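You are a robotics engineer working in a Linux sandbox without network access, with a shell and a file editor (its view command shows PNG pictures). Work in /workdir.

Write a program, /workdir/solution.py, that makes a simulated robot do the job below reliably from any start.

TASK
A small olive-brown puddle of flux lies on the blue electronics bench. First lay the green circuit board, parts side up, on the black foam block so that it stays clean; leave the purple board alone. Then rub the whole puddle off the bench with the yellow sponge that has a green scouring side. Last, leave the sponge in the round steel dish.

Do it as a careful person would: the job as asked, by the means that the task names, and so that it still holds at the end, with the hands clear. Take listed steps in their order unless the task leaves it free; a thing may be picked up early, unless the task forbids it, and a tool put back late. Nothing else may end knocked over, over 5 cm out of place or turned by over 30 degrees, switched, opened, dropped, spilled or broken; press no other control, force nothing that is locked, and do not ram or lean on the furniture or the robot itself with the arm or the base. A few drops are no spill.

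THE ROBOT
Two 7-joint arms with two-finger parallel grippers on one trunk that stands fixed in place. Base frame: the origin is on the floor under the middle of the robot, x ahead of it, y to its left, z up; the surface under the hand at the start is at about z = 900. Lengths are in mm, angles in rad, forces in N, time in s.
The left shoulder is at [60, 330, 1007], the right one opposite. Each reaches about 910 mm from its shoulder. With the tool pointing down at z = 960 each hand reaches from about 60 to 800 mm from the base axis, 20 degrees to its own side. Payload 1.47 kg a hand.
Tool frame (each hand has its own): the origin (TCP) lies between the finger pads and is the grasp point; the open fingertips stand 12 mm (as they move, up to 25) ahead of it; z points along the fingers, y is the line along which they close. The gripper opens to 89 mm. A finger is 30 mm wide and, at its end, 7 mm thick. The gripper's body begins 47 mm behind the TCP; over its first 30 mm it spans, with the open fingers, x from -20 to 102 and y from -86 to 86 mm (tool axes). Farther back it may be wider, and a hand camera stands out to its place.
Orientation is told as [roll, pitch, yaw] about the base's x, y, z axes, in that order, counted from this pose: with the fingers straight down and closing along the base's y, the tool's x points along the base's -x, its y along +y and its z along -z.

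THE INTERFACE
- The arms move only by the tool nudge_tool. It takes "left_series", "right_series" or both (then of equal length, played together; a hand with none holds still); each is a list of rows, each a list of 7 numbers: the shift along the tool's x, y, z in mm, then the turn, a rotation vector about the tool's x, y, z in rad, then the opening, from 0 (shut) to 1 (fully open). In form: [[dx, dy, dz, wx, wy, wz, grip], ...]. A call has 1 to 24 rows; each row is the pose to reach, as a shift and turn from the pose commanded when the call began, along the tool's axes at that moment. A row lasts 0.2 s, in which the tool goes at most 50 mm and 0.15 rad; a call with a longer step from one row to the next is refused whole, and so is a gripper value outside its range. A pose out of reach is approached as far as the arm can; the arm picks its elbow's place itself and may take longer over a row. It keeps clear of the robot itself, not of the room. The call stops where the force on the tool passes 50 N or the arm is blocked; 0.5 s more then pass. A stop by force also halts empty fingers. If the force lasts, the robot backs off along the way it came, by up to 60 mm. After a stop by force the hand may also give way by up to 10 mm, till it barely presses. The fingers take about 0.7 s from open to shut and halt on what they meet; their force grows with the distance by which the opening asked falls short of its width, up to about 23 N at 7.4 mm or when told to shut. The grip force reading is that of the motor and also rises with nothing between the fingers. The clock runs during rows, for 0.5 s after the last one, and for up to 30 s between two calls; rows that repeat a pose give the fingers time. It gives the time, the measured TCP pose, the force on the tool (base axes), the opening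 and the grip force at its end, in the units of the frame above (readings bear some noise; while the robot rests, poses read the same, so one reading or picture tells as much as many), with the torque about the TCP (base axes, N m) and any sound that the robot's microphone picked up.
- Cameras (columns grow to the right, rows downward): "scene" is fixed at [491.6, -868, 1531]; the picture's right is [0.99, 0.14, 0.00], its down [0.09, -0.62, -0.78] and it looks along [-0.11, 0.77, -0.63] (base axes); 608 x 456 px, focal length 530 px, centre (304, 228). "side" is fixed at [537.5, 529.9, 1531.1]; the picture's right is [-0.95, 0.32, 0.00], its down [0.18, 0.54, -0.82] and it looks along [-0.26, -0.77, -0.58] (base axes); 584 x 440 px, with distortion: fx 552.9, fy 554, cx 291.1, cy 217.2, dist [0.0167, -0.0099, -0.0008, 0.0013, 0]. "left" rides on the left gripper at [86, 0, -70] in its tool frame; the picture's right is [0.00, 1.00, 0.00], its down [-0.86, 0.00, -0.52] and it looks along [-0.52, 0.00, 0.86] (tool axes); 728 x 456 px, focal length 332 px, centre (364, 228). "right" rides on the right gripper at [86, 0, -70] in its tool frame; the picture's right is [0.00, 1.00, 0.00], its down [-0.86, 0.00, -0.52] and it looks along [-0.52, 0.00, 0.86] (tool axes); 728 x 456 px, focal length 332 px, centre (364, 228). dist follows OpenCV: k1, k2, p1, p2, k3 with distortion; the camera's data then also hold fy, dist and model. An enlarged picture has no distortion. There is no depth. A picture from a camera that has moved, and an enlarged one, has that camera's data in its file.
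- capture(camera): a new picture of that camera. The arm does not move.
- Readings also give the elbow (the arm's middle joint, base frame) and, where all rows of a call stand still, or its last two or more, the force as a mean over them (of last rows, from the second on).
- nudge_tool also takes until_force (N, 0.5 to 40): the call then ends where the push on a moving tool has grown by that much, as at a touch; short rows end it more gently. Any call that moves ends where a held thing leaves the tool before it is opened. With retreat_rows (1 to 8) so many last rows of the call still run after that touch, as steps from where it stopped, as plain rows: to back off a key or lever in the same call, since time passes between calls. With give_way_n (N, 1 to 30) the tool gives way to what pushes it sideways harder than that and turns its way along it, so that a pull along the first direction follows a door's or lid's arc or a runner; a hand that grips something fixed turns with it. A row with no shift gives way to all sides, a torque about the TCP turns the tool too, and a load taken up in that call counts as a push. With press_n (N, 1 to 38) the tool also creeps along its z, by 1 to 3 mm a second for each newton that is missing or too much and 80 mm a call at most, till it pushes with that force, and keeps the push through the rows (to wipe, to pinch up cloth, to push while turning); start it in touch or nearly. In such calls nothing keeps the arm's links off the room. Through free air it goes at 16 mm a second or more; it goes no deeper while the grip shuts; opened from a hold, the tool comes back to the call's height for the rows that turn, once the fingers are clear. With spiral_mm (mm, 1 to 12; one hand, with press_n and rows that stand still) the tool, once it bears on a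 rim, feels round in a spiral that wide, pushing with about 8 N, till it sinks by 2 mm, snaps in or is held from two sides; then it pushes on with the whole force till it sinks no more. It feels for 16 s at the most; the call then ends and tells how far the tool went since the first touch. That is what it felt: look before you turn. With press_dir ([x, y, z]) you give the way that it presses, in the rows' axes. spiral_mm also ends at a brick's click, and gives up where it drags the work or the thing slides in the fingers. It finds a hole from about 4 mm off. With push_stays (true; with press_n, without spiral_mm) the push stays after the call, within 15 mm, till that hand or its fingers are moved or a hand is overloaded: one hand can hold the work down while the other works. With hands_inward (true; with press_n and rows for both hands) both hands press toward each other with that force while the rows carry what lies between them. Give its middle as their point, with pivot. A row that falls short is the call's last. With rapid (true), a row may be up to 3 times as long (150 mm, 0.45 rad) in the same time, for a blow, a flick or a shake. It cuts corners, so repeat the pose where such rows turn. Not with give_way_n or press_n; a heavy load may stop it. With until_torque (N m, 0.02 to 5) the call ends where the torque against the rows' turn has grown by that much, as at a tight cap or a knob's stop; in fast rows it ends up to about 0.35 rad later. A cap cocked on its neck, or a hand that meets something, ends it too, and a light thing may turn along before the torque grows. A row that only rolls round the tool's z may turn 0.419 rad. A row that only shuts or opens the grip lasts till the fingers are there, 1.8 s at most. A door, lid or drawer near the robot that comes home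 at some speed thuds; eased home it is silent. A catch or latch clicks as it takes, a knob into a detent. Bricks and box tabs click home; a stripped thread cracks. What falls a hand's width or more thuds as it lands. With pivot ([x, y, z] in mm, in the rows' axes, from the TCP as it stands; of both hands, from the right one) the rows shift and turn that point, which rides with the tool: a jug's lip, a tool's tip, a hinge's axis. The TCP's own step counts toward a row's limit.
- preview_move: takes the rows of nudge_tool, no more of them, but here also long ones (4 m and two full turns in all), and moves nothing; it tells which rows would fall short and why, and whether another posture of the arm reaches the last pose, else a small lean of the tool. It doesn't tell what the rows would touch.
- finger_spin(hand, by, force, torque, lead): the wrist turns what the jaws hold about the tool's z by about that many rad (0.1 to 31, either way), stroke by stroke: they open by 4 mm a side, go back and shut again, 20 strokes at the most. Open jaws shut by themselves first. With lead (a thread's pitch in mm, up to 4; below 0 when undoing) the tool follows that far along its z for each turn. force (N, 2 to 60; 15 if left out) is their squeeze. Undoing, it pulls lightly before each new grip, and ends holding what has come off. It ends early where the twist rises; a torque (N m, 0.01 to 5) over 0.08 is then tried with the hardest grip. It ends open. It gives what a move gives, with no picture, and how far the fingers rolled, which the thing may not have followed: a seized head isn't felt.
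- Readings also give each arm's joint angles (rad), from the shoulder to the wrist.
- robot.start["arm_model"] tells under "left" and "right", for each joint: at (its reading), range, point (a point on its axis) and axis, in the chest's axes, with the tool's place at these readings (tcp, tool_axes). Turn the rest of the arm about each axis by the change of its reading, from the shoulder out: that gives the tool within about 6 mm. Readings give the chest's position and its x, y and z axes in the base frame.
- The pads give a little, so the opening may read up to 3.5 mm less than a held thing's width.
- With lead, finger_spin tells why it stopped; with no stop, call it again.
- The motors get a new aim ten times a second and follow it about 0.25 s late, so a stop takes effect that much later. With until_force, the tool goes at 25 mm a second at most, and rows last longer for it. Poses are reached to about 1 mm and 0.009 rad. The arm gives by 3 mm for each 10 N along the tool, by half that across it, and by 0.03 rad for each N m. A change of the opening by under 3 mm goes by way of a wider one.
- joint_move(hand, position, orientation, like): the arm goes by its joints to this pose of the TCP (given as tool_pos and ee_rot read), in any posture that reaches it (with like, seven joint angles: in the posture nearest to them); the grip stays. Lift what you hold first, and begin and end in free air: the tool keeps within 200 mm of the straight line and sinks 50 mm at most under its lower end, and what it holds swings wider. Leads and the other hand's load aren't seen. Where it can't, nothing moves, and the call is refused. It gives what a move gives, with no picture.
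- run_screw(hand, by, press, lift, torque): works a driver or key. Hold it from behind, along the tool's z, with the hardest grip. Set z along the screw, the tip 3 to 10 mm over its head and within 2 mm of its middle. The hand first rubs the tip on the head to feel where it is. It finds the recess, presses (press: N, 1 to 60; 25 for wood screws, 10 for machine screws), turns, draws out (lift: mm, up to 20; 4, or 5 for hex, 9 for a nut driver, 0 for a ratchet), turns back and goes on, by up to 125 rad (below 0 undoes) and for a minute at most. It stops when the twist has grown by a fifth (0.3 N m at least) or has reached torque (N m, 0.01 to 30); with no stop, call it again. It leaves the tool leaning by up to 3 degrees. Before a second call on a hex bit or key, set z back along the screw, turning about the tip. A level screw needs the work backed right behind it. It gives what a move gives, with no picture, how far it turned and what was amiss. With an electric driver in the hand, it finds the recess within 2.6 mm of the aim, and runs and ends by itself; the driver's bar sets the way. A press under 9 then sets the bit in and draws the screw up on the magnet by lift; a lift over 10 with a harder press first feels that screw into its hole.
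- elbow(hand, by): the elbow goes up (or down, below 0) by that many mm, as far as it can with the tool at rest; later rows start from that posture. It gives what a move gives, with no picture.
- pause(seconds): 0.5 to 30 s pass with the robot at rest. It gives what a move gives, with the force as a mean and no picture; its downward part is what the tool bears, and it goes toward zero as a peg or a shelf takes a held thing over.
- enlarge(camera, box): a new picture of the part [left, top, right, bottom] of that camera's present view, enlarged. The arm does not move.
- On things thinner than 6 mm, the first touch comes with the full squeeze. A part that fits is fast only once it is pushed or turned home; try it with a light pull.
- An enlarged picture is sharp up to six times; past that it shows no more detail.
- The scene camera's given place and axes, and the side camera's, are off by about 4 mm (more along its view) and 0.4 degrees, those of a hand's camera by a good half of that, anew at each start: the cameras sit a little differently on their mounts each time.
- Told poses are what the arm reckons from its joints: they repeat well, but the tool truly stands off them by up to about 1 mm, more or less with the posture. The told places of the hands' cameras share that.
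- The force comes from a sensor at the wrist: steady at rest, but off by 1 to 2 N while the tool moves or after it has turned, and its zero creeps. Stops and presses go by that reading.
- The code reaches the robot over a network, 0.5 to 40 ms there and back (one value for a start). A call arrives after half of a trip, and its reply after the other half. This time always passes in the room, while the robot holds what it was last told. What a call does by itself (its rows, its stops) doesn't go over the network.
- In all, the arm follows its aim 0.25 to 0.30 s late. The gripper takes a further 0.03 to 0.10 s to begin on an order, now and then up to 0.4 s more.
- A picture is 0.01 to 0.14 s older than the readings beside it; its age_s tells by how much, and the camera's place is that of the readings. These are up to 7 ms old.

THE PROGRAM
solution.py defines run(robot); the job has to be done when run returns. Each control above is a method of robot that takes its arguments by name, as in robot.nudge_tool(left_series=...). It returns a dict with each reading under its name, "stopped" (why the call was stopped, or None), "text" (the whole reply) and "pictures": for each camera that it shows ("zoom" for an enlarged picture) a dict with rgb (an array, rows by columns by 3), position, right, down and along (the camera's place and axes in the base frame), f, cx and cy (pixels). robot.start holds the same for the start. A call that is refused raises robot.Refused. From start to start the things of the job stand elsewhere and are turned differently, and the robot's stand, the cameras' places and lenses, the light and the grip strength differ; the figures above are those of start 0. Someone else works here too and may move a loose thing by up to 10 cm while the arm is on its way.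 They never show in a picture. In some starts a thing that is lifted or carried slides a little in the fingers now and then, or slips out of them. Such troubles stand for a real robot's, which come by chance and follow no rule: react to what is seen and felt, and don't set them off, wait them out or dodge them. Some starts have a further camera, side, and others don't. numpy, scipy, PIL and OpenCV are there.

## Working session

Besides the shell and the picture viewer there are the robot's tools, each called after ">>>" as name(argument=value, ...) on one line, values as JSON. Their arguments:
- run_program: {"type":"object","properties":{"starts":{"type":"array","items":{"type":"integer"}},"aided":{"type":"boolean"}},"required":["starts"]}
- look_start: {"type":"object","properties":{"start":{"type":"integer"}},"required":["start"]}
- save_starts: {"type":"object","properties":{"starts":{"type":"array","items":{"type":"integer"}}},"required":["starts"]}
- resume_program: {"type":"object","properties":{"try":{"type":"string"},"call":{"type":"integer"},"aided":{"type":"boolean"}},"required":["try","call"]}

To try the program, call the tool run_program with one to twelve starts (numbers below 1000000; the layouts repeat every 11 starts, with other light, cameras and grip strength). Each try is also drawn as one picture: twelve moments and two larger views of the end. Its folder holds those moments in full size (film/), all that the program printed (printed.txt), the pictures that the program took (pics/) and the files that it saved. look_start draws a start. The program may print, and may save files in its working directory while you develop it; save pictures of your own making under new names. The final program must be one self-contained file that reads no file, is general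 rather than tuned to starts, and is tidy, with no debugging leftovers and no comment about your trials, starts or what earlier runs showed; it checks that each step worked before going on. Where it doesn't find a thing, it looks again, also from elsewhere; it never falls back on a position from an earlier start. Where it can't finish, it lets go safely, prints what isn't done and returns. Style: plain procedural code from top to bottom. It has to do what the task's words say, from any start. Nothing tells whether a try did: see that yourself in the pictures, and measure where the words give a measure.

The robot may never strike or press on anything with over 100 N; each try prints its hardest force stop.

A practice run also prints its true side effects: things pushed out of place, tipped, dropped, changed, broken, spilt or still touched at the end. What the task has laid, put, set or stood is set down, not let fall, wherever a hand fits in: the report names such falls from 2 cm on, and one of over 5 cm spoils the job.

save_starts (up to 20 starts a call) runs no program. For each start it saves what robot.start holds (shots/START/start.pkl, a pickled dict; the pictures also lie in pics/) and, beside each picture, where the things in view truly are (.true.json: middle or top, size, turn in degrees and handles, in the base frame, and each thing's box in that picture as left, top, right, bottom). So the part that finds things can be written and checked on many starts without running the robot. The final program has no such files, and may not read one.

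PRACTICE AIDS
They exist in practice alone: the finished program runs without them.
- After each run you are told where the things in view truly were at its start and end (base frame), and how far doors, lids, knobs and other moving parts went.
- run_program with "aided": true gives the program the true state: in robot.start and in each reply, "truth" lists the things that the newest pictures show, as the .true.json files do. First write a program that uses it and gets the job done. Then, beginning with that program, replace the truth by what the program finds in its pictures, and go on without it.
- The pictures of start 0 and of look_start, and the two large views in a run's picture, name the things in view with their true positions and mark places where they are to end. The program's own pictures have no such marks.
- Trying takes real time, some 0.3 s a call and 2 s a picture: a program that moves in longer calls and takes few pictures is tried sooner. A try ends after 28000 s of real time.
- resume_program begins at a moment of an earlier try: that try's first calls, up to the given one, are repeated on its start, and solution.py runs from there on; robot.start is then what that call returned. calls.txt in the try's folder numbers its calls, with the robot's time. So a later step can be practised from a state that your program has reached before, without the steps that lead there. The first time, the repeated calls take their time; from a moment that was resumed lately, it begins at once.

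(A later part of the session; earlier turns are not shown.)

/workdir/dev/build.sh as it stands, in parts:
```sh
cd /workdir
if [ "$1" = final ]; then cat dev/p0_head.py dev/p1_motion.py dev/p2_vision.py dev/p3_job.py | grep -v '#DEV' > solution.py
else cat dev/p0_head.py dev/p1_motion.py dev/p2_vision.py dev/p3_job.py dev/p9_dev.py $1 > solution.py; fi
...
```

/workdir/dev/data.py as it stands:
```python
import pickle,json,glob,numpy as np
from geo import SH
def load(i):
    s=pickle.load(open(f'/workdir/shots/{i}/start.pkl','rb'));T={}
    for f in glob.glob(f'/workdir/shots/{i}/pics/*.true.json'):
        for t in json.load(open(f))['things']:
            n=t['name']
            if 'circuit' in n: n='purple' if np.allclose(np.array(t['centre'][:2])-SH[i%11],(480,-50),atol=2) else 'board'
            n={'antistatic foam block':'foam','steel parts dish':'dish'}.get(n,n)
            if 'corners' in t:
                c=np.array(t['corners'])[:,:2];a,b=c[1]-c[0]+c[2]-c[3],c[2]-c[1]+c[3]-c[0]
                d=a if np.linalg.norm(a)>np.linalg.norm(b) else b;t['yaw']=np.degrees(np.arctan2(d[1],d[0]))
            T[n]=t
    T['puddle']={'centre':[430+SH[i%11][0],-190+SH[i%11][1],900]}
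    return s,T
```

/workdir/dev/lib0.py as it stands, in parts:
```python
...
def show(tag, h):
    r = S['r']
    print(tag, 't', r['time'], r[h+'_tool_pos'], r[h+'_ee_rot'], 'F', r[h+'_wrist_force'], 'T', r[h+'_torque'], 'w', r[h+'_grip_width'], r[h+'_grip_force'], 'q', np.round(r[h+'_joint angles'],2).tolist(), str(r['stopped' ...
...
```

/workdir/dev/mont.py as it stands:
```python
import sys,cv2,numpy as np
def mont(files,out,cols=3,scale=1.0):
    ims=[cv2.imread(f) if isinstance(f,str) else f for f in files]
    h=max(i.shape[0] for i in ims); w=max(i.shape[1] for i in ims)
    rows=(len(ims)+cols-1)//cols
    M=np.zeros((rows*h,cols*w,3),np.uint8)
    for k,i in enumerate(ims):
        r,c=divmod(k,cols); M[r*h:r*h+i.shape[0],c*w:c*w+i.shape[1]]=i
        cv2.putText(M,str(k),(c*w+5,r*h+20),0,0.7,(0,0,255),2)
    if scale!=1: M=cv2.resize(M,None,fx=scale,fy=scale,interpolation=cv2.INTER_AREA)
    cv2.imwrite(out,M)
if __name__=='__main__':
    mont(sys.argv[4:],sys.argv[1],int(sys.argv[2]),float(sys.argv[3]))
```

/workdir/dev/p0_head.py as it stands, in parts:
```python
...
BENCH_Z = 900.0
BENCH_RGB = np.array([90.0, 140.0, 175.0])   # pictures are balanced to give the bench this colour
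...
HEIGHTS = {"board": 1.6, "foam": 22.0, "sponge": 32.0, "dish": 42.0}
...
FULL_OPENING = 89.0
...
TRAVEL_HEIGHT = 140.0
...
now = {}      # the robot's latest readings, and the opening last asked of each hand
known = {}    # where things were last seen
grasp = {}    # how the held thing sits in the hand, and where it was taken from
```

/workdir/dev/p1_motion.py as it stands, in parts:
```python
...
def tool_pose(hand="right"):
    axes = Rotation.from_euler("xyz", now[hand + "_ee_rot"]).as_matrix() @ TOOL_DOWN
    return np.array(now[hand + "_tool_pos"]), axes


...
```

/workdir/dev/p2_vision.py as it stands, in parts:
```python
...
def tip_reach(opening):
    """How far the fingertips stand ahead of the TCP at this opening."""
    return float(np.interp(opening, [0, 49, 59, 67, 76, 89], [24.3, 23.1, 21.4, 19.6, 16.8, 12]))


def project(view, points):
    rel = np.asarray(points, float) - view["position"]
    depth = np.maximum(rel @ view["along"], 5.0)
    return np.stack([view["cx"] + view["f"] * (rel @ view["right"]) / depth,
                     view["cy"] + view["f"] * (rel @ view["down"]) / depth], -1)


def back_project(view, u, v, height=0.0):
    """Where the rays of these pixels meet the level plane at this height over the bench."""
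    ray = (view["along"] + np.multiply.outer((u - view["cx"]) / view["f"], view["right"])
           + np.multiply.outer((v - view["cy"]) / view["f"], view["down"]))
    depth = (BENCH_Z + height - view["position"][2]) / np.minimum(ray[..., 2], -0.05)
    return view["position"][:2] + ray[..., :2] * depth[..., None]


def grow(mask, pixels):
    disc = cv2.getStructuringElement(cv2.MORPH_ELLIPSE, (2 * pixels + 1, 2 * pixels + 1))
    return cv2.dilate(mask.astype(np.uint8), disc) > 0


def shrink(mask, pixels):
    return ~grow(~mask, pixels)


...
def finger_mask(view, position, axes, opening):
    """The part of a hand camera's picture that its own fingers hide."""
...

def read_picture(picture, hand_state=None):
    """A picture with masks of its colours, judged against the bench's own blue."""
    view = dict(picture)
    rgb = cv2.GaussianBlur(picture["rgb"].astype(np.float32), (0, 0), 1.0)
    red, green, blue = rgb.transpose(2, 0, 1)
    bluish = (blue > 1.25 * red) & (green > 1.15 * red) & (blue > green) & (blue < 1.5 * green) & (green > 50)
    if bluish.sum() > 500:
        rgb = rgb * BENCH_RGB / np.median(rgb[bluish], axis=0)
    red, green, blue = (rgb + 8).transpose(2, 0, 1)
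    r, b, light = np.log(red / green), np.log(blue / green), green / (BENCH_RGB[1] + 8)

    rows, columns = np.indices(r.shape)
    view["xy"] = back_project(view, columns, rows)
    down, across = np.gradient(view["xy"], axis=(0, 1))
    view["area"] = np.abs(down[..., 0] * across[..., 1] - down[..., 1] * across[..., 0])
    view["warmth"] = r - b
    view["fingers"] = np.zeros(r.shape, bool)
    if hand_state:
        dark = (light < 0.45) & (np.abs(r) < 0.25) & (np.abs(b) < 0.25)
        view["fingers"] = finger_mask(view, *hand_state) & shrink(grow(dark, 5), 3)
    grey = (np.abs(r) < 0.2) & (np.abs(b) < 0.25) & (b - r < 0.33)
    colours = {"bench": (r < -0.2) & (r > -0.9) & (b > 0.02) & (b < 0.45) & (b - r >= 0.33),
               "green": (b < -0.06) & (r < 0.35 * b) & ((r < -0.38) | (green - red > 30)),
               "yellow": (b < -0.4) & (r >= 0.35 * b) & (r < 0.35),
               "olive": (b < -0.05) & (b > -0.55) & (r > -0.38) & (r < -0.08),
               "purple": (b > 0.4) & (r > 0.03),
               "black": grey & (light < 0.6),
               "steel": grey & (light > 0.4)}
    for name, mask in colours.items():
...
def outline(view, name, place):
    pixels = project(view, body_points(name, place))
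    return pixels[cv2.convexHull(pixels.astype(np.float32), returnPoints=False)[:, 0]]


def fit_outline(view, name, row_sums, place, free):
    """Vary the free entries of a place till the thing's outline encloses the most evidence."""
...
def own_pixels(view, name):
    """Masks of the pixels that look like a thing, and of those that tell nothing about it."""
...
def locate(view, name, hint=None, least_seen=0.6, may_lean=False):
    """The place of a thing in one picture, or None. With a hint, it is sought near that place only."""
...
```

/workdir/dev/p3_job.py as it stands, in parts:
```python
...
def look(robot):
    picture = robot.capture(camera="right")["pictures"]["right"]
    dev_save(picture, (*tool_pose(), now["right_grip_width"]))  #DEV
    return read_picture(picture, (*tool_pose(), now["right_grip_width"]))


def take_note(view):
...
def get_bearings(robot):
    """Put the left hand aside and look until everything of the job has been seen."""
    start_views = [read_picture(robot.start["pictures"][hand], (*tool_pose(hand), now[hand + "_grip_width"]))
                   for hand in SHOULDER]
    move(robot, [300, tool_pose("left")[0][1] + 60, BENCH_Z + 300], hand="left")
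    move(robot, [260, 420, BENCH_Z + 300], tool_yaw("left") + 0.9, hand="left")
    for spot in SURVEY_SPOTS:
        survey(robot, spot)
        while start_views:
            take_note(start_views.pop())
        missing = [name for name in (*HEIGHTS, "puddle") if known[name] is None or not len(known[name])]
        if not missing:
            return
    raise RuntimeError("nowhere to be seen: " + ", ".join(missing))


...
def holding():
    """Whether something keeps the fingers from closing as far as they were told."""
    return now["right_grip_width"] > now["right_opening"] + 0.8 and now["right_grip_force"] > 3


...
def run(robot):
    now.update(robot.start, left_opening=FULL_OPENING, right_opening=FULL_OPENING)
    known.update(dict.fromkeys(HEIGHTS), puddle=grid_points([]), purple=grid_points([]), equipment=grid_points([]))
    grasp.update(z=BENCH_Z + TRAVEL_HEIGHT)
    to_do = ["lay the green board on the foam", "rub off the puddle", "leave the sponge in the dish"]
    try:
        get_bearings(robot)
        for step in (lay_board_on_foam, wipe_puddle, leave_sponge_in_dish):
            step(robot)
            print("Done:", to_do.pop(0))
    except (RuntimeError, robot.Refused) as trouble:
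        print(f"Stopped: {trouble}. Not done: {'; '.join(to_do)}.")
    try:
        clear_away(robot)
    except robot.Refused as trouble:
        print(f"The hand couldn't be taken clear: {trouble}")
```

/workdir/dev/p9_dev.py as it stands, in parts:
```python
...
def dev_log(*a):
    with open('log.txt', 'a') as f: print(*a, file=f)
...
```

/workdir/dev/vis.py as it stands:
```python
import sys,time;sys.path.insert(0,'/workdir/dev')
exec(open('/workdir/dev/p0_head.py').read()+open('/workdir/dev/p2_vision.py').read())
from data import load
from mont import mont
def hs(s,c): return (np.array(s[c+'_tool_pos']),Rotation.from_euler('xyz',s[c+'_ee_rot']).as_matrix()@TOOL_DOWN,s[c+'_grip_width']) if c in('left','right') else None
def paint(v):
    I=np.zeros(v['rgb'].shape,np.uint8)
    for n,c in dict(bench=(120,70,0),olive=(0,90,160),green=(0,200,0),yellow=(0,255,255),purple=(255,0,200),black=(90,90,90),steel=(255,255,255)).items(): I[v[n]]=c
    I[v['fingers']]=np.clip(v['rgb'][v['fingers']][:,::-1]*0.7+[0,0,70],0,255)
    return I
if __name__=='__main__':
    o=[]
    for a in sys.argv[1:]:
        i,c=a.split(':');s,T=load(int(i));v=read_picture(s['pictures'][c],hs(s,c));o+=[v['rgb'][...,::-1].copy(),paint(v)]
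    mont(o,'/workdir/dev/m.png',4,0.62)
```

```bash
cd /workdir; sed -n '30,125p' runs/009_start8/log.txt | cut -c1-130; echo; sed -n '5,60p' runs/009_start10/log.txt | cut -c1-130
```

```text
#21 r 38.8 [333, -19] 941.2 -1.69 F [0, 0, 2] w 60.0 25 q -0.7 3 the force on the tool ch
#22 r 40.1 [333, -19] 941.1 -1.69 F [0, 0, 0] w 72.9 0 q -0.7 
#23 r 41.3 [333, -19] 971.0 -1.69 F [0, 0, 0] w 72.9 0 q -0.7 
#24 r 42.6 [333, -20] 1060.2 -1.69 F [0, 0, 0] w 72.9 0 q -0.7 
#25 r 44.2 [330, -20] 1059.3 -1.69 F [0, 0, 0] w 88.8 0 q -0.7 
picture 4
  locate board [332, -15, 30, 1.48, 0.0, 0.0] [(0.94, 1.01)]
foam showing 0
#27 r 48.1 [417, -566] 1041.2 -0.6 F [0, 0, 0] w 88.8 0 q -2.9 
#28 r 49.5 [418, -566] 987.2 -0.59 F [0, 0, 0] w 88.8 0 q -2.9 
picture 5
  locate sponge [411, -562, 42, 2.54, 0.03, 0.02] [(0.99, 1.01)]
room [0.0, 0.0, 0.0, 0.0, 0.0]
#30 r 51.3 [412, -564] 972.4 -0.6 F [0, 0, 0] w 75.6 0 q -3.0 
#31 r 53.4 [410, -562] 940.4 -0.6 F [0, 0, 0] w 75.9 0 q -3.0 4 
#32 r 55.0 [412, -562] 942.7 -0.6 F [0, 0, 5] w 41.1 7 q -3.0 
#33 r 56.9 [411, -562] 962.7 -0.6 F [0, 0, 0] w 41.1 5 q -2.9 
#34 r 60.0 [385, -289] 962.6 -0.4 F [0, 0, 0] w 41.1 5 q -2.4 
picture 6
  locate sponge [381, -290, 58, -0.31, 0.0, 0.0] [(0.84, 0.8)]
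#36 r 62.1 [386, -289] 947.4 -0.4 F [0, 0, 2] w 41.7 6 q -2.4 3.5 the force on the tool ch
#37 r 64.2 [386, -289] 944.7 -0.4 F [0, 0, 4] w 41.7 7 q -2.4 6.0 
#38 r 68.9 [365, -265] 940.3 -0.4 F [-1, -4, 6] w 41.7 7 q -2.3 6.0 
#39 r 73.5 [393, -272] 940.0 -0.4 F [-1, 4, 6] w 41.7 8 q -2.4 6.0 
#40 r 78.0 [412, -268] 939.0 -0.4 F [-4, 1, 7] w 41.7 8 q -2.4 6.0 
#41 r 82.6 [374, -316] 940.4 -0.4 F [5, -1, 6] w 41.7 8 q -2.5 6.0 
#42 r 87.1 [385, -289] 939.0 -0.4 F [-1, -3, 6] w 41.7 8 q -2.4 6.0 
#43 r 89.1 [384, -289] 991.5 -0.4 F [0, 0, 0] w 40.8 5 q -2.4 
#44 r 90.6 [384, -289] 991.5 -0.4 F [0, 0, 0] w 75.6 0 q -2.4 
#45 r 91.8 [384, -289] 1021.4 -0.4 F [0, 0, 0] w 75.9 0 q -2.4 
#46 r 93.1 [384, -288] 1060.2 -0.4 F [0, 0, 0] w 75.9 0 q -2.4 
#47 r 94.7 [380, -291] 1059.0 -0.4 F [0, 0, 0] w 88.8 0 q -2.4 
picture 7
  locate sponge [384, -292, 42, -0.4, 0.0, 0.0] [(0.98, 1.02)]
#49 r 96.6 [384, -291] 997.4 -0.4 F [0, 0, 0] w 88.8 0 q -2.4 
picture 8
  locate sponge [384, -291, 42, -0.4, 0.0, 0.04] [(0.99, 1.01)]
room [0.0, 0.0, 0.0, 0.0, 0.0]
#51 r 98.3 [385, -291] 973.1 -0.4 F [0, 0, 0] w 75.6 0 q -2.5 
#52 r 100.6 [384, -293] 940.2 -0.4 F [0, 0, 0] w 75.6 0 q -2.5 4 
#53 r 102.2 [384, -292] 943.8 -0.4 F [0, 0, 5] w 41.1 8 q -2.5 
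#54 r 104.1 [383, -292] 960.9 -0.4 F [0, 0, 0] w 41.7 5 q -2.4 
#55 r 105.4 [386, -290] 960.6 -0.4 F [0, 0, 0] w 41.7 5 q -2.4 
picture 9
  locate sponge [382, -288, 56, -0.4, 0.0, 0.0] [(0.83, 0.81), (0.82, 0.81)]
#57 r 107.4 [386, -290] 948.4 -0.4 F [0, 0, 2] w 41.1 6 q -2.4 3.5 the force on the tool ch
#58 r 109.0 [386, -290] 945.5 -0.4 F [0, 0, 4] w 41.1 7 q -2.4 6.0 
#59 r 113.7 [364, -266] 941.3 -0.4 F [-1, -4, 6] w 41.7 8 q -2.4 6.0 
#60 r 118.3 [392, -274] 941.0 -0.4 F [-1, 4, 6] w 41.7 8 q -2.4 6.0 
#61 r 122.8 [413, -268] 939.7 -0.4 F [-4, 1, 6] w 41.7 8 q -2.4 6.0 
#62 r 127.4 [373, -316] 941.3 -0.4 F [5, -1, 6] w 41.7 7 q -2.5 6.0 
#63 r 131.9 [384, -291] 939.9 -0.4 F [0, -2, 6] w 41.7 8 q -2.5 6.0 
#64 r 133.8 [384, -290] 990.2 -0.4 F [0, 0, 0] w 40.8 5 q -2.5 
#65 r 135.4 [384, -290] 990.2 -0.4 F [0, 0, 0] w 75.6 0 q -2.5 
#66 r 136.6 [384, -290] 1020.8 -0.4 F [0, 0, 0] w 75.6 0 q -2.5 
#67 r 137.9 [384, -290] 1059.7 -0.4 F [0, 0, 0] w 75.6 0 q -2.5 
#68 r 139.2 [381, -288] 1060.3 -0.4 F [0, 0, 0] w 88.8 0 q -2.4 
picture 10
  locate sponge [387, -292, 42, -0.4, 0.0, 0.0] [(0.98, 1.02), (0.98, 1.01)]
#70 r 141.1 [386, -293] 996.8 -0.4 F [0, 0, 0] w 88.8 0 q -2.5 
picture 11
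  locate sponge [387, -293, 42, -0.4, 0.02, 0.03] [(0.99, 1.01)]
room [0.0, 0.0, 0.0, 0.0, 0.0]
#72 r 142.9 [388, -293] 972.6 -0.4 F [0, 0, 0] w 75.6 0 q -2.5 
#73 r 145.2 [387, -292] 940.6 -0.4 F [0, 0, 0] w 75.6 0 q -2.5 4 
#74 r 146.8 [388, -292] 943.6 -0.4 F [-1, 0, 5] w 41.1 7 q -2.5 
#75 r 148.1 [387, -293] 961.6 -0.4 F [0, 0, 0] w 41.7 5 q -2.5 
#76 r 149.5 [385, -289] 961.8 -0.4 F [0, 0, 0] w 41.7 5 q -2.4 
picture 12
  locate sponge [381, -291, 57, -0.37, 0.0, 0.0] [(0.83, 0.81)]
#78 r 151.6 [386, -290] 947.3 -0.4 F [0, 0, 3] w 41.1 6 q -2.4 3.5 the force on the tool ch
#79 r 153.1 [386, -290] 945.6 -0.4 F [0, 0, 4] w 41.1 6 q -2.4 6.0 
#80 r 157.8 [365, -265] 941.3 -0.4 F [-1, -4, 5] w 41.7 8 q -2.4 6.0 
#81 r 162.4 [393, -272] 940.6 -0.4 F [-1, 4, 5] w 41.7 7 q -2.4 6.0 
#82 r 166.9 [412, -267] 939.3 -0.4 F [-5, 1, 7] w 42.0 8 q -2.4 6.0 
#83 r 171.5 [373, -315] 940.6 -0.4 F [4, -1, 6] w 41.7 8 q -2.5 6.0 
#84 r 176.0 [384, -290] 939.0 -0.41 F [-1, -2, 6] w 42.0 8 q -2.4 6.0 
#85 r 178.0 [384, -289] 991.6 -0.4 F [0, 0, 0] w 40.8 5 q -2.5 
#86 r 179.3 [384, -289] 991.6 -0.4 F [0, 0, 0] w 75.9 0 q -2.5 
#87 r 180.5 [384, -289] 1021.9 -0.4 F [0, 0, 0] w 75.9 0 q -2.5 
#88 r 181.8 [383, -289] 1059.4 -0.4 F [0, 0, 0] w 75.9 0 q -2.5 
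#89 r 183.4 [382, -291] 1060.3 -0.4 F [0, 0, 0] w 88.8 0 q -2.5 
picture 13
  locate sponge [385, -293, 42, -0.4, 0.0, 0.0] [(0.98, 1.02)]
#91 r 185.2 [384, -294] 997.1 -0.4 F [0, 0, 0] w 88.8 0 q -2.5 
picture 14
  locate sponge [385, -293, 42, -0.4, -0.0, 0.04] [(0.99, 1.01), (0.98, 1.02)]
room [0.0, 0.0, 0.0, 0.0, 0.0]
#93 r 186.9 [387, -293] 973.3 -0.39 F [0, 0, 0] w 75.9 0 q -2.5 
#94 r 189.2 [385, -293] 940.3 -0.4 F [0, 0, 0] w 75.9 0 q -2.5 4 
#95 r 190.8 [386, -293] 943.6 -0.4 F [-1, 0, 5] w 41.1 7 q -2.5 
#96 r 192.2 [384, -293] 960.9 -0.4 F [0, 0, -1] w 41.7 4 q -2.5 
#97 r 193.5 [385, -290] 961.1 -0.4 F [0, 0, 0] w 41.7 5 q -2.5 
picture 15
  locate sponge [382, -288, 57, -0.49, 0.0, 0.0] [(0.83, 0.81), (0.82, 0.81)]
#99 r 195.5 [386, -290] 948.3 -0.4 F [0, 0, 2] w 41.1 6 q -2.5 3.5 the force on the tool ch

#5 r 9.5 [319, -393] 1183.7 -2.74 F [0, 0, 0] w 88.8 0 q -0.6 
#6 r 11.2 [319, -393] 1183.6 -0.98 F [0, 0, 0] w 88.8 0 q -2.1 
#7 r 13.8 [291, -120] 1179.4 -0.0 F [0, 0, -1] w 88.8 0 q -2.4 
picture 1
  locate board [294, -66, 2, 3.05, 0.0, 0.0] [(0.97, 1.04), (0.0, 0.93)]
  locate foam [330, 29, 22, 1.44, 0.0, 0.0] [(0.88, 1.03), (0.28, 0.75)]
  locate sponge [446, -530, 32, 0.96, 0.0, 0.0] [(0.96, 0.82), (0.95, 0.82)]
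  locate dish [575, -182, 42, 0.0, 0.0, 0.0] [(0.95, 0.94), (0.0, 0.86)]
#9 r 16.4 [293, -66] 1039.6 -0.09 F [0, 0, 0] w 88.8 0 q -2.2 
#10 r 18.0 [294, -65] 975.1 -0.1 F [0, 0, 0] w 88.8 0 q -2.2 
picture 2
  locate board [295, -65, 2, 3.09, 0.0, 0.0] [(0.93, 1.01)]
room [0.0, 0.0, 0.0, 0.0, 0.0]
#12 r 19.9 [295, -65] 956.7 -0.06 F [0, 0, 0] w 72.8 0 q -2.2 
#13 r 22.3 [296, -65] 924.3 -0.05 F [0, 0, 0] w 72.8 0 q -2.2 4 
#14 r 24.6 [296, -65] 917.9 -0.06 F [0, 0, 1] w 72.8 0 q -2.2 3 the force on the tool ch
#15 r 25.4 [295, -64] 918.7 -0.06 F [0, 0, 0] w 72.8 0 q -2.2 
#16 r 26.8 [296, -64] 921.1 -0.06 F [-1, 0, 4] w 60.8 21 q -2.2 
#17 r 28.5 [296, -65] 959.4 -0.06 F [0, 0, 0] w 50.0 0 q -2.2 
#18 r 29.9 [296, -65] 959.4 -0.06 F [0, 0, -1] w 72.8 0 q -2.2 
#19 r 31.1 [296, -65] 989.5 -0.06 F [0, 0, 0] w 72.8 0 q -2.2 
#20 r 32.5 [296, -64] 1059.6 -0.06 F [0, 0, 0] w 72.8 0 q -2.2 
#21 r 34.3 [296, -65] 1060.6 -0.06 F [0, 0, 0] w 88.8 0 q -2.2 
picture 3
  locate board [298, -65, 2, -0.03, 0.0, 0.0] [(0.99, 1.02)]
foam showing 0
  locate foam [330, 29, 22, 1.45, 0.0, 0.0] [(0.91, 1.02), (0.0, 0.24)]
#23 r 36.5 [298, -66] 974.2 -0.03 F [0, 0, 0] w 88.8 0 q -2.3 
picture 4
  locate board [299, -65, 2, -0.04, 0.0, 0.0] [(0.97, 1.02), (0.96, 1.01)]
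room [0.0, 0.0, 0.0, 0.0, 0.0]
#25 r 38.3 [298, -64] 956.1 -0.04 F [0, 0, 0] w 72.8 0 q -2.3 
#26 r 40.5 [299, -66] 925.1 -0.04 F [0, 0, 0] w 72.8 0 q -2.3 4 
#27 r 42.7 [299, -65] 917.7 -0.04 F [0, 0, 0] w 72.8 0 q -2.3 3 the force on the tool ch
#28 r 43.5 [299, -65] 918.8 -0.04 F [0, 0, 0] w 72.8 0 q -2.3 
#29 r 45.1 [300, -64] 921.4 -0.03 F [1, -1, 3] w 60.1 20 q -2.3 
#30 r 46.9 [299, -65] 959.4 -0.03 F [0, 0, 0] w 60.1 20 q -2.3 
#31 r 50.5 [331, 30] 958.9 -1.69 F [0, 0, 0] w 60.1 19 q -0.5 
picture 5
  locate board [332, 32, 39, -1.65, 0.0, 0.0] [(0.76, 1.0), (0.75, 0.99)]
  locate foam [331, 30, 22, 1.46, 0.0, 0.0] [(0.94, 0.16), (0.86, 0.52)]
#33 r 52.2 [331, 30] 951.0 -1.69 F [0, 0, 0] w 60.1 20 q -0.5 3.5 
#34 r 54.6 [331, 30] 941.1 -1.69 F [0, 0, 2] w 60.1 19 q -0.5 3 the force on the tool ch
#35 r 56.0 [330, 30] 940.7 -1.69 F [0, 0, 0] w 72.8 0 q -0.5 
#36 r 57.2 [330, 30] 971.0 -1.69 F [0, 0, 0] w 72.8 0 q -0.5 
#37 r 58.6 [331, 30] 1059.7 -1.69 F [0, 0, 0] w 72.8 0 q -0.5 
#38 r 60.2 [331, 30] 1060.0 -1.69 F [0, 0, 0] w 88.8 0 q -0.5 
picture 6
  locate board [331, 33, 30, 1.44, 0.0, 0.0] [(0.97, 1.02)]
foam showing 0
#40 r 62.0 [330, 30] 1060.0 -1.7 F [0, 0, 0] w 88.8 0 q -0.5 
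#41 r 63.2 [330, 30] 1059.7 -2.44 F [0, 0, 0] w 88.8 0 q 0.2 
#42 r 64.3 [330, 30] 1059.9 -3.18 F [0, 0, 0] w 88.8 0 q 0.9 
#43 r 65.5 [330, 30] 1059.7 -3.92 F [0, 0, 0] w 88.8 0 q 1.7 
#44 r 69.1 [446, -530] 1037.9 -5.32 F [0, 0, 0] w 88.8 0 q 1.8 
#45 r 70.5 [446, -530] 986.8 -5.32 F [0, 0, 0] w 88.8 0 q 1.8 
```

```bash
cd /workdir && export OMP_NUM_THREADS=1 && cat > dev/t7.py <<'E'
import pickle,glob,re
from vis import *
res={}
for d in sorted(glob.glob('/workdir/runs/00[89]_*')):
    L=open(d+'/log.txt').read().split('\n');seen=set()
    for i,l in enumerate(L):
        if l.startswith('picture') and L[i+1].startswith('  locate') and l!='picture 1':
            n=int(l.split()[1]);name=L[i+1].split()[1]
            p,h=pickle.load(open(f'{d}/v{n:02d}.pkl','rb'))
            if h[2]<85 or 'None' in L[i+1]: continue
            pl=np.array(eval(L[i+1].split(name)[1].split(']')[0]+']'),float)
            K=pickle.load(open(f'{d}/k{n:02d}.pkl','rb'))[0]
            sup={'board':'foam','sponge':'dish'}[name];on=np.linalg.norm(K[sup][:2]-pl[:2])<25
            if (name,on) in seen: continue
            seen.add((name,on))
            th=HEIGHTS[name]+on*{'board':22,'sponge':14}[name]
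            v=read_picture(p,h);own,hid=own_pixels(v,name)
            ev=np.where(own,1.0,np.where(hid,-0.02,-1.0));rs=np.cumsum(np.pad(cv2.GaussianBlur(ev,(0,0),1.0),1),axis=1)
            pl[2]=th;pl[4:]=0
            a,g0=fit_outline(v,name,rs,pl,[0,1,3]);b,g1=fit_outline(v,name,rs,a,[0,1,2,3]);c,g2=fit_outline(v,name,rs,b,[0,1,2,3,4,5])
            res.setdefault((name,on),[]).append((d[-7:],round(b[2]-th,1),round(g1/g0,3),c[4:].round(2).tolist(),round(g2/g1,3)))
for k in res: print(k);[print('  ',*r) for r in res[k]]
E
cd dev; python3 t7.py; python3 - <<'E'
import pickle
from vis import *
o=[]
for d,n,pl in (('009_start8',5,[415,-563,32,2.54,0,0]),('008_start2',5,[405,-413,32,.25,0,0])):
    p,h=pickle.load(open(f'/workdir/runs/{d}/v{n:02d}.pkl','rb'));v=read_picture(p,h)
    pl=locate(v,'sponge',np.array(pl,float))
    for I in (p['rgb'][...,::-1].copy(),paint(v)):
        cv2.polylines(I,[outline(v,'sponge',pl).round().astype(np.int32)],1,(0,0,255));o.append(cv2.resize(I[90:330,240:490],None,fx=1.6,fy=1.6))
mont(o,'/workdir/dev/m.png',4,1)
E
```

```text
('board', np.False_)
   _start2 2.9 1.012 [-0.02, -0.02] 1.005
   _start3 -0.9 1.002 [-0.0, -0.03] 1.002
   _start4 -0.5 1.0 [-0.02, -0.02] 1.003
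   _start5 3.4 1.016 [0.06, -0.03] 1.004
   start10 5.4 1.038 [0.04, -0.01] 1.003
   start13 4.6 1.028 [-0.03, 0.03] 1.006
   _start6 0.6 1.0 [-0.02, 0.05] 1.003
   _start7 3.2 1.015 [-0.03, -0.03] 1.004
   _start8 8.2 1.074 [-0.03, -0.02] 1.008
   _start9 -0.4 1.0 [-0.01, -0.01] 1.002
('board', np.True_)
   _start2 2.6 1.002 [0.08, -0.0] 1.004
   _start3 -1.9 1.002 [-0.02, -0.05] 1.005
   _start4 0.2 1.0 [-0.02, -0.02] 1.002
   _start5 2.0 1.005 [-0.0, -0.05] 1.002
   start10 5.9 1.024 [-0.02, -0.05] 1.005
   start13 -0.4 1.0 [0.05, -0.15] 1.007
   _start6 -5.1 1.008 [0.06, -0.02] 1.002
   _start7 -1.8 1.002 [0.05, -0.23] 1.007
   _start8 5.7 1.014 [0.09, -0.25] 1.009
   _start9 -5.9 1.013 [0.06, -0.2] 1.005
('sponge', np.False_)
   _start2 3.2 1.021 [-0.01, 0.04] 1.011
   _start3 -1.2 1.002 [0.04, 0.02] 1.011
   _start4 1.0 1.003 [-0.03, 0.01] 1.003
   _start5 2.8 1.017 [0.03, 0.01] 1.007
   start10 6.5 1.059 [-0.02, 0.02] 1.007
   start13 4.7 1.038 [0.01, 0.05] 1.011
   _start6 -0.0 1.0 [0.04, 0.01] 1.01
   _start7 3.5 1.028 [-0.01, 0.03] 1.006
   _start8 8.4 1.093 [0.03, 0.02] 1.01
   _start9 -0.3 1.0 [-0.01, 0.05] 1.015
('sponge', np.True_)
   _start2 5.6 1.032 [-0.04, 0.03] 1.007
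   _start3 0.6 1.0 [0.01, 0.05] 1.006
   _start4 2.3 1.005 [-0.04, 0.03] 1.006
   _start5 5.2 1.025 [-0.01, 0.05] 1.006
   start10 7.5 1.048 [-0.04, 0.02] 1.004
   start13 6.5 1.038 [-0.04, 0.03] 1.007
   _start6 1.4 1.002 [-0.0, 0.05] 1.006
   _start7 4.6 1.021 [-0.03, 0.03] 1.005
   _start8 10.5 1.08 [0.03, 0.0] 1.002
   _start9 2.9 1.009 [-0.04, 0.04] 1.007
```

View /workdir/dev/m.png

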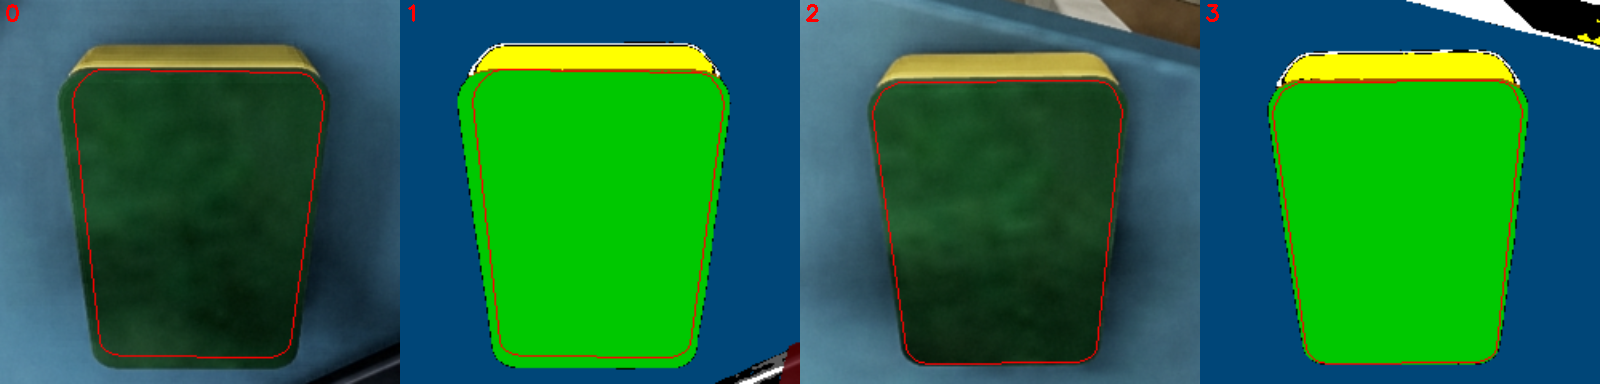

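```bash
cd /workdir/dev && export OMP_NUM_THREADS=1 && cat > t8.py <<'E'
import pickle,glob
from vis import *
o=[]
for d in sorted(glob.glob('/workdir/runs/00[89]_*')):
    i=int(d.split('start')[1]);s,T=load(i)
    pics=[(s['pictures']['right'],hs(s,'right'))]+[pickle.load(open(f'{d}/v{n:02d}.pkl','rb')) for n in (1,2)]
    bright=None;out=[]
    for p,h in pics:
        rgb=cv2.GaussianBlur(p['rgb'].astype(np.float32),(0,0),1.0);r,g,b=rgb.transpose(2,0,1)
        bl=(b>1.25*r)&(g>1.15*r)&(b>g)&(b<1.5*g)&(g>50);rgb=rgb*BENCH_RGB/np.median(rgb[bl],0)
        bright=rgb.max(2) if bright is None else np.maximum(bright,rgb.max(2))
        rows,cols=np.nonzero(grow(shrink(bright<80,3),3));A=np.zeros((3,3));B=np.zeros(3);tips=[]
        for side in (-1,1):
            P=h[0]+h[1]@[7,side*44.4,12];e=project(p,P)
            near=np.hypot(cols-e[0],rows-e[1])<50
            sc=np.where(near,-side*cols-rows,-1e9);k=sc>=sc.max()-1;u,v=cols[k].mean(),rows[k].mean();tips.append((u,v,*e))
            ray=p['along']+(u-p['cx'])/p['f']*np.array(p['right'])+(v-p['cy'])/p['f']*np.array(p['down']);ray/=np.linalg.norm(ray)
            M=np.eye(3)-np.outer(ray,ray);A+=M;B+=M@P
        out.append((h[1].T@(np.linalg.solve(A,B)-p['position'])).round(1).tolist())
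    print(d[-7:],(h[1].T@(p['position']-h[0])).round(),round(p['f']),p['rgb'].shape,out)
    I=cv2.cvtColor(np.clip(bright*1.5,0,255).astype(np.uint8),cv2.COLOR_GRAY2BGR)
    for u,v,a,b in tips: cv2.circle(I,(round(u),round(v)),2,(0,0,255),-1);cv2.circle(I,(round(a),round(b)),2,(0,255,0),-1)
    o.append(I[230:380,160:570])
mont(o,'/workdir/dev/m.png',4,1)
E
python3 t8.py
```

```text
_start2 [ 86.   1. -70.] 332 (456, 728, 3) [[47.9, 0.2, -40.6], [-4.8, -0.2, 2.9], [-6.7, -0.7, 2.4]]
_start3 [ 85.  -1. -70.] 332 (456, 728, 3) [[40.6, -0.7, -48.5], [8.5, -5.7, -9.5], [-6.0, 2.3, -1.3]]
_start4 [ 87.  -0. -69.] 332 (456, 728, 3) [[4.5, 5.4, -20.7], [-9.2, -3.6, -1.2], [-10.5, -2.7, -1.2]]
_start5 [ 85.  -0. -70.] 332 (456, 728, 3) [[-2.6, 8.9, -10.6], [-16.3, -0.1, 4.2], [-16.0, -0.8, 4.5]]
start10 [ 85.  -0. -70.] 332 (456, 728, 3) [[30.9, 1.3, -45.8], [2.1, -5.2, -5.5], [-8.5, 1.1, 5.2]]
start13 [ 86.   1. -69.] 332 (456, 728, 3) [[26.8, -1.8, -23.9], [-6.1, 0.0, 4.2], [-7.5, -1.0, 3.8]]
_start6 [ 86.   1. -70.] 332 (456, 728, 3) [[13.5, -10.2, -16.0], [-6.8, 0.4, -0.6], [-7.8, -0.1, -0.8]]
_start7 [ 86.  -0. -69.] 332 (456, 728, 3) [[14.0, -7.0, -29.5], [6.5, -6.0, -7.0], [-5.2, -0.2, 0.4]]
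_start8 [ 86.  -0. -70.] 332 (456, 728, 3) [[33.0, -0.2, -47.7], [-7.3, 2.0, 6.9], [-8.4, 2.5, 7.2]]
_start9 [ 85.  -0. -70.] 332 (456, 728, 3) [[4.4, 6.2, -15.9], [-2.7, 3.4, -10.4], [-13.5, -3.4, 3.4]]
```

View /workdir/dev/m.png

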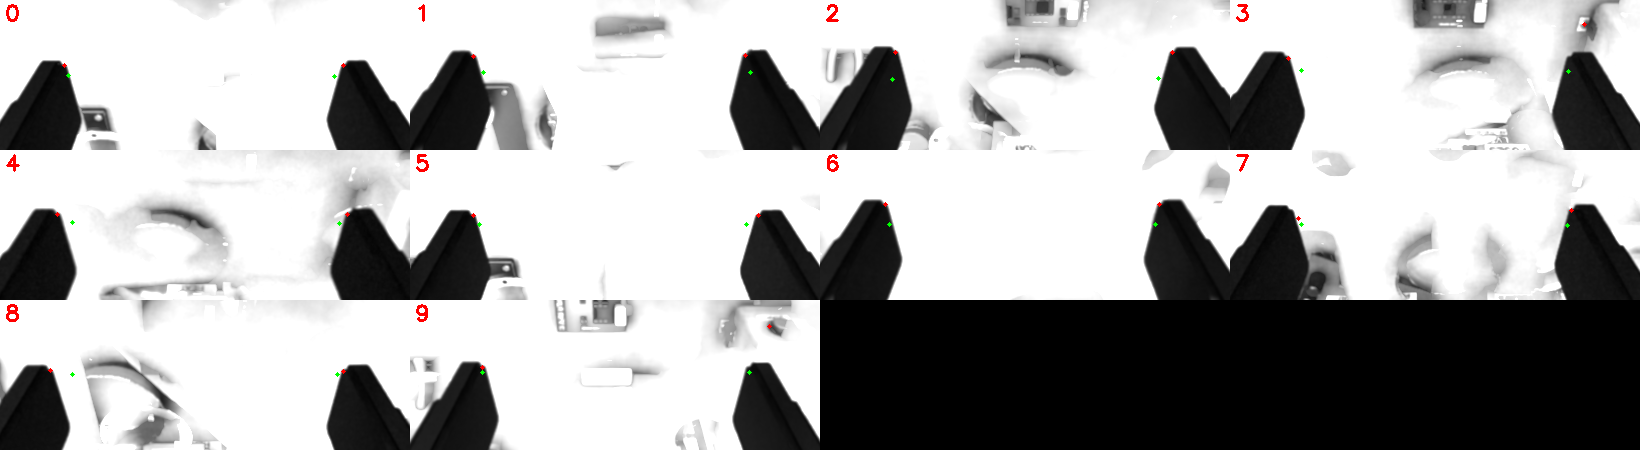

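```bash
cd /workdir && python3 - <<'E'
p='dev/p2_vision.py';s=open(p).read()
old=s[s.index('def read_picture('):s.index('    r, b, light =')]
new='''def balanced(picture):
    """A picture's colours, smoothed and scaled so that the bench has its usual blue."""
    rgb = cv2.GaussianBlur(picture["rgb"].astype(np.float32), (0, 0), 1.0)
    red, green, blue = rgb.transpose(2, 0, 1)
    bluish = (blue > 1.25 * red) & (green > 1.15 * red) & (blue > green) & (blue < 1.5 * green) & (green > 50)
    return rgb * BENCH_RGB / np.median(rgb[bluish], axis=0) if bluish.sum() > 500 else rgb


def calibrate_camera(picture, position, axes):
    """Note how far the camera sits off its told place, from where the fully open fingertips show."""
    camera["brightest"] = np.maximum(camera["brightest"], balanced(picture).max(axis=2))
    labels, _ = ndimage.label(grow(shrink(camera["brightest"] < 70, 3), 3))
    rows, columns = np.nonzero(np.isin(labels, labels[-1]) & (labels > 0))
    across_rays, tips = [], []
    for side in (-1, 1):
        tip = position + axes @ [14.3, side * FULL_OPENING / 2, tip_reach(FULL_OPENING)]
        u, v = project(picture, tip)
        near = np.hypot(columns - u, rows - v) < 50
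        if not near.any():
            return
        jut = -side * columns - rows
        corner = near & (jut >= jut[near].max() - 1)
        ray = rays(picture, columns[corner].mean(), rows[corner].mean())
        across_rays.append(np.eye(3) - np.outer(ray, ray) / (ray @ ray))
        tips.append(across_rays[-1] @ (tip - picture["position"]))
    error, misfit = np.linalg.lstsq(np.vstack(across_rays), np.hstack(tips), rcond=None)[:2]
    dev_log("camera", (error @ axes).round(1), misfit.round(2))  #DEV
    if misfit.sum() < 0.8 and np.linalg.norm(error) < 12:
        camera["error"] = error @ axes


def read_picture(picture, hand_state):
    """A picture with masks of its colours, judged against the bench's own blue."""
    view = dict(picture)
    red, green, blue = (balanced(picture) + 8).transpose(2, 0, 1)
'''
s=s.replace(old,new)
s=s.replace('''    view["fingers"] = np.zeros(r.shape, bool)
    if hand_state:
        dark = (light < 0.45) & (np.abs(r) < 0.25) & (np.abs(b) < 0.25)
        view["fingers"] = finger_mask(view, *hand_state) & shrink(grow(dark, 5), 3)
''','''    dark = (light < 0.45) & (np.abs(r) < 0.25) & (np.abs(b) < 0.25)
    view["fingers"] = finger_mask(view, *hand_state) & shrink(grow(dark, 5), 3)
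''')
old=s[s.index('def back_project('):s.index('    depth = (BENCH_Z + height')]
new='''def rays(view, u, v):
    return (view["along"] + np.multiply.outer((u - view["cx"]) / view["f"], view["right"])
            + np.multiply.outer((v - view["cy"]) / view["f"], view["down"]))


def back_project(view, u, v, height=0.0):
    """Where the rays of these pixels meet the level plane at this height over the bench."""
    ray = rays(view, u, v)
'''
s=s.replace(old,new)
open(p,'w').write(s)
p='dev/p0_head.py';s=open(p).read()
s=s.replace('''grasp = {} ''','''camera = {}   # how the right hand's camera truly sits on its mount
grasp = {} ''');open(p,'w').write(s)
p='dev/p3_job.py';s=open(p).read()
s=s.replace('''["pictures"]["right"]
''','''["pictures"]["right"]
    if now["right_grip_width"] > FULL_OPENING - 1:
        calibrate_camera(picture, *tool_pose())
    picture["position"] = picture["position"] + tool_pose()[1] @ camera["error"]
''',1)
s=s.replace('''    start_views = [''','''    calibrate_camera(robot.start["pictures"]["right"], *tool_pose())
    start_views = [''')
s=s.replace('''    grasp.update(z=BENCH_Z + TRAVEL_HEIGHT)
''','''    camera.update(brightest=0, error=np.zeros(3))
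    grasp.update(z=BENCH_Z + TRAVEL_HEIGHT)
''')
s=s.replace('now["right_opening"] + 0.8 and now["right_grip_force"] > 3','now["right_opening"] and now["right_grip_force"] > 2')
open(p,'w').write(s)
E
cd dev; cat > t8.py <<'E'
import pickle,glob
from vis import *
import vis
msgs=[];vis.dev_log=lambda *a: msgs.append(a[1:])
for d in sorted(glob.glob('/workdir/runs/00[89]_*')):
    i=int(d.split('start')[1]);s,T=load(i);camera.update(brightest=0,error=np.zeros(3));msgs.clear()
    calibrate_camera(s['pictures']['right'],*hs(s,'right')[:2]);out=[];errs=[]
    L=open(d+'/log.txt').read().split('\n');done=set()
    for j,l in enumerate(L):
        if not l.startswith('picture'): continue
        n=int(l.split()[1]);p,h=pickle.load(open(f'{d}/v{n:02d}.pkl','rb'))
        if h[2]<88: continue
        calibrate_camera(p,*h[:2]);errs.append(camera['error'].round(1).tolist())
        name=L[j+1].split()[1]
        if n==1 or name in done: continue
        done.add(name)
        p['position']=p['position']+h[1]@camera['error']
        v=read_picture(p,h);own,hid=own_pixels(v,name)
        ev=np.where(own,1.0,np.where(hid,-0.02,-1.0));rs=np.cumsum(np.pad(cv2.GaussianBlur(ev,(0,0),1.0),1),axis=1)
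        pl=np.array([*T[name]['centre'][:2],HEIGHTS[name],np.radians(T[name]['yaw']),0,0])
        a,g0=fit_outline(v,name,rs,pl,[0,1,3]);b,g1=fit_outline(v,name,rs,a,[0,1,2,3])
        out.append(((a-pl)[:3]@h[1]).round(1)[:2].tolist()+[round(float(b[2]-pl[2]),1)])
    print(d[-7:],errs[0],errs[1],errs[-1],msgs[-1][1],'|',*out)
E
OMP_NUM_THREADS=1 python3 t8.py
```

```text
_start2 [3.2, -0.4, 2.5] [1.2, -0.9, 2.0] [2.4, 0.5, 2.3] [0.08] | [0.4, -0.2, 0.7] [2.4, 0.0, 1.2]
_start3 [0.0, 0.0, 0.0] [1.3, 2.3, -1.4] [0.1, 2.3, -1.7] [0.07] | [-0.4, 0.2, 0.0] [2.7, -0.2, 0.3]
_start4 [-1.7, -3.5, -1.3] [-3.0, -2.6, -1.3] [-1.4, -3.3, -1.2] [0.12] | [-0.0, 1.2, 0.8] [2.2, -0.3, 2.1]
_start5 [-0.4, 2.6, 1.5] [-0.4, 2.1, 2.1] [-0.8, 3.1, 1.8] [0.] | [-0.1, -0.4, 1.3] [2.7, 0.0, 0.9]
start10 [-1.3, 1.0, 5.5] [-1.2, 0.8, 5.2] [-1.5, 1.2, 5.2] [0.06] | [-0.6, -0.5, 0.1] [2.5, -0.5, 1.1]
start13 [1.6, -0.1, 3.9] [0.3, -1.1, 3.5] [0.8, 0.2, 3.5] [0.03] | [0.7, -0.2, 1.0] [2.7, -0.6, 0.9]
_start6 [0.5, 0.4, -0.5] [-0.4, -0.1, -0.6] [0.3, 0.4, -0.6] [0.] | [0.5, 0.2, 0.7] [2.7, 0.5, 0.4]
_start7 [0.0, 0.0, 0.0] [-0.2, 0.9, 1.4] [-0.6, 0.6, 1.8] [0.05] | [-0.3, 0.3, 2.0] [1.8, 0.1, 2.0]
_start8 [-0.0, 1.7, 7.0] [-1.3, 2.2, 7.3] [-1.1, 1.5, 7.2] [0.03] | [-0.3, -0.1, 0.9] [2.4, -0.1, 1.1]
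_start9 [4.9, -0.3, -1.0] [6.1, 0.2, -1.0] [5.3, -1.0, -1.1] [0.04] | [-0.5, 0.2, 0.5] [1.7, 0.3, 0.7]
```

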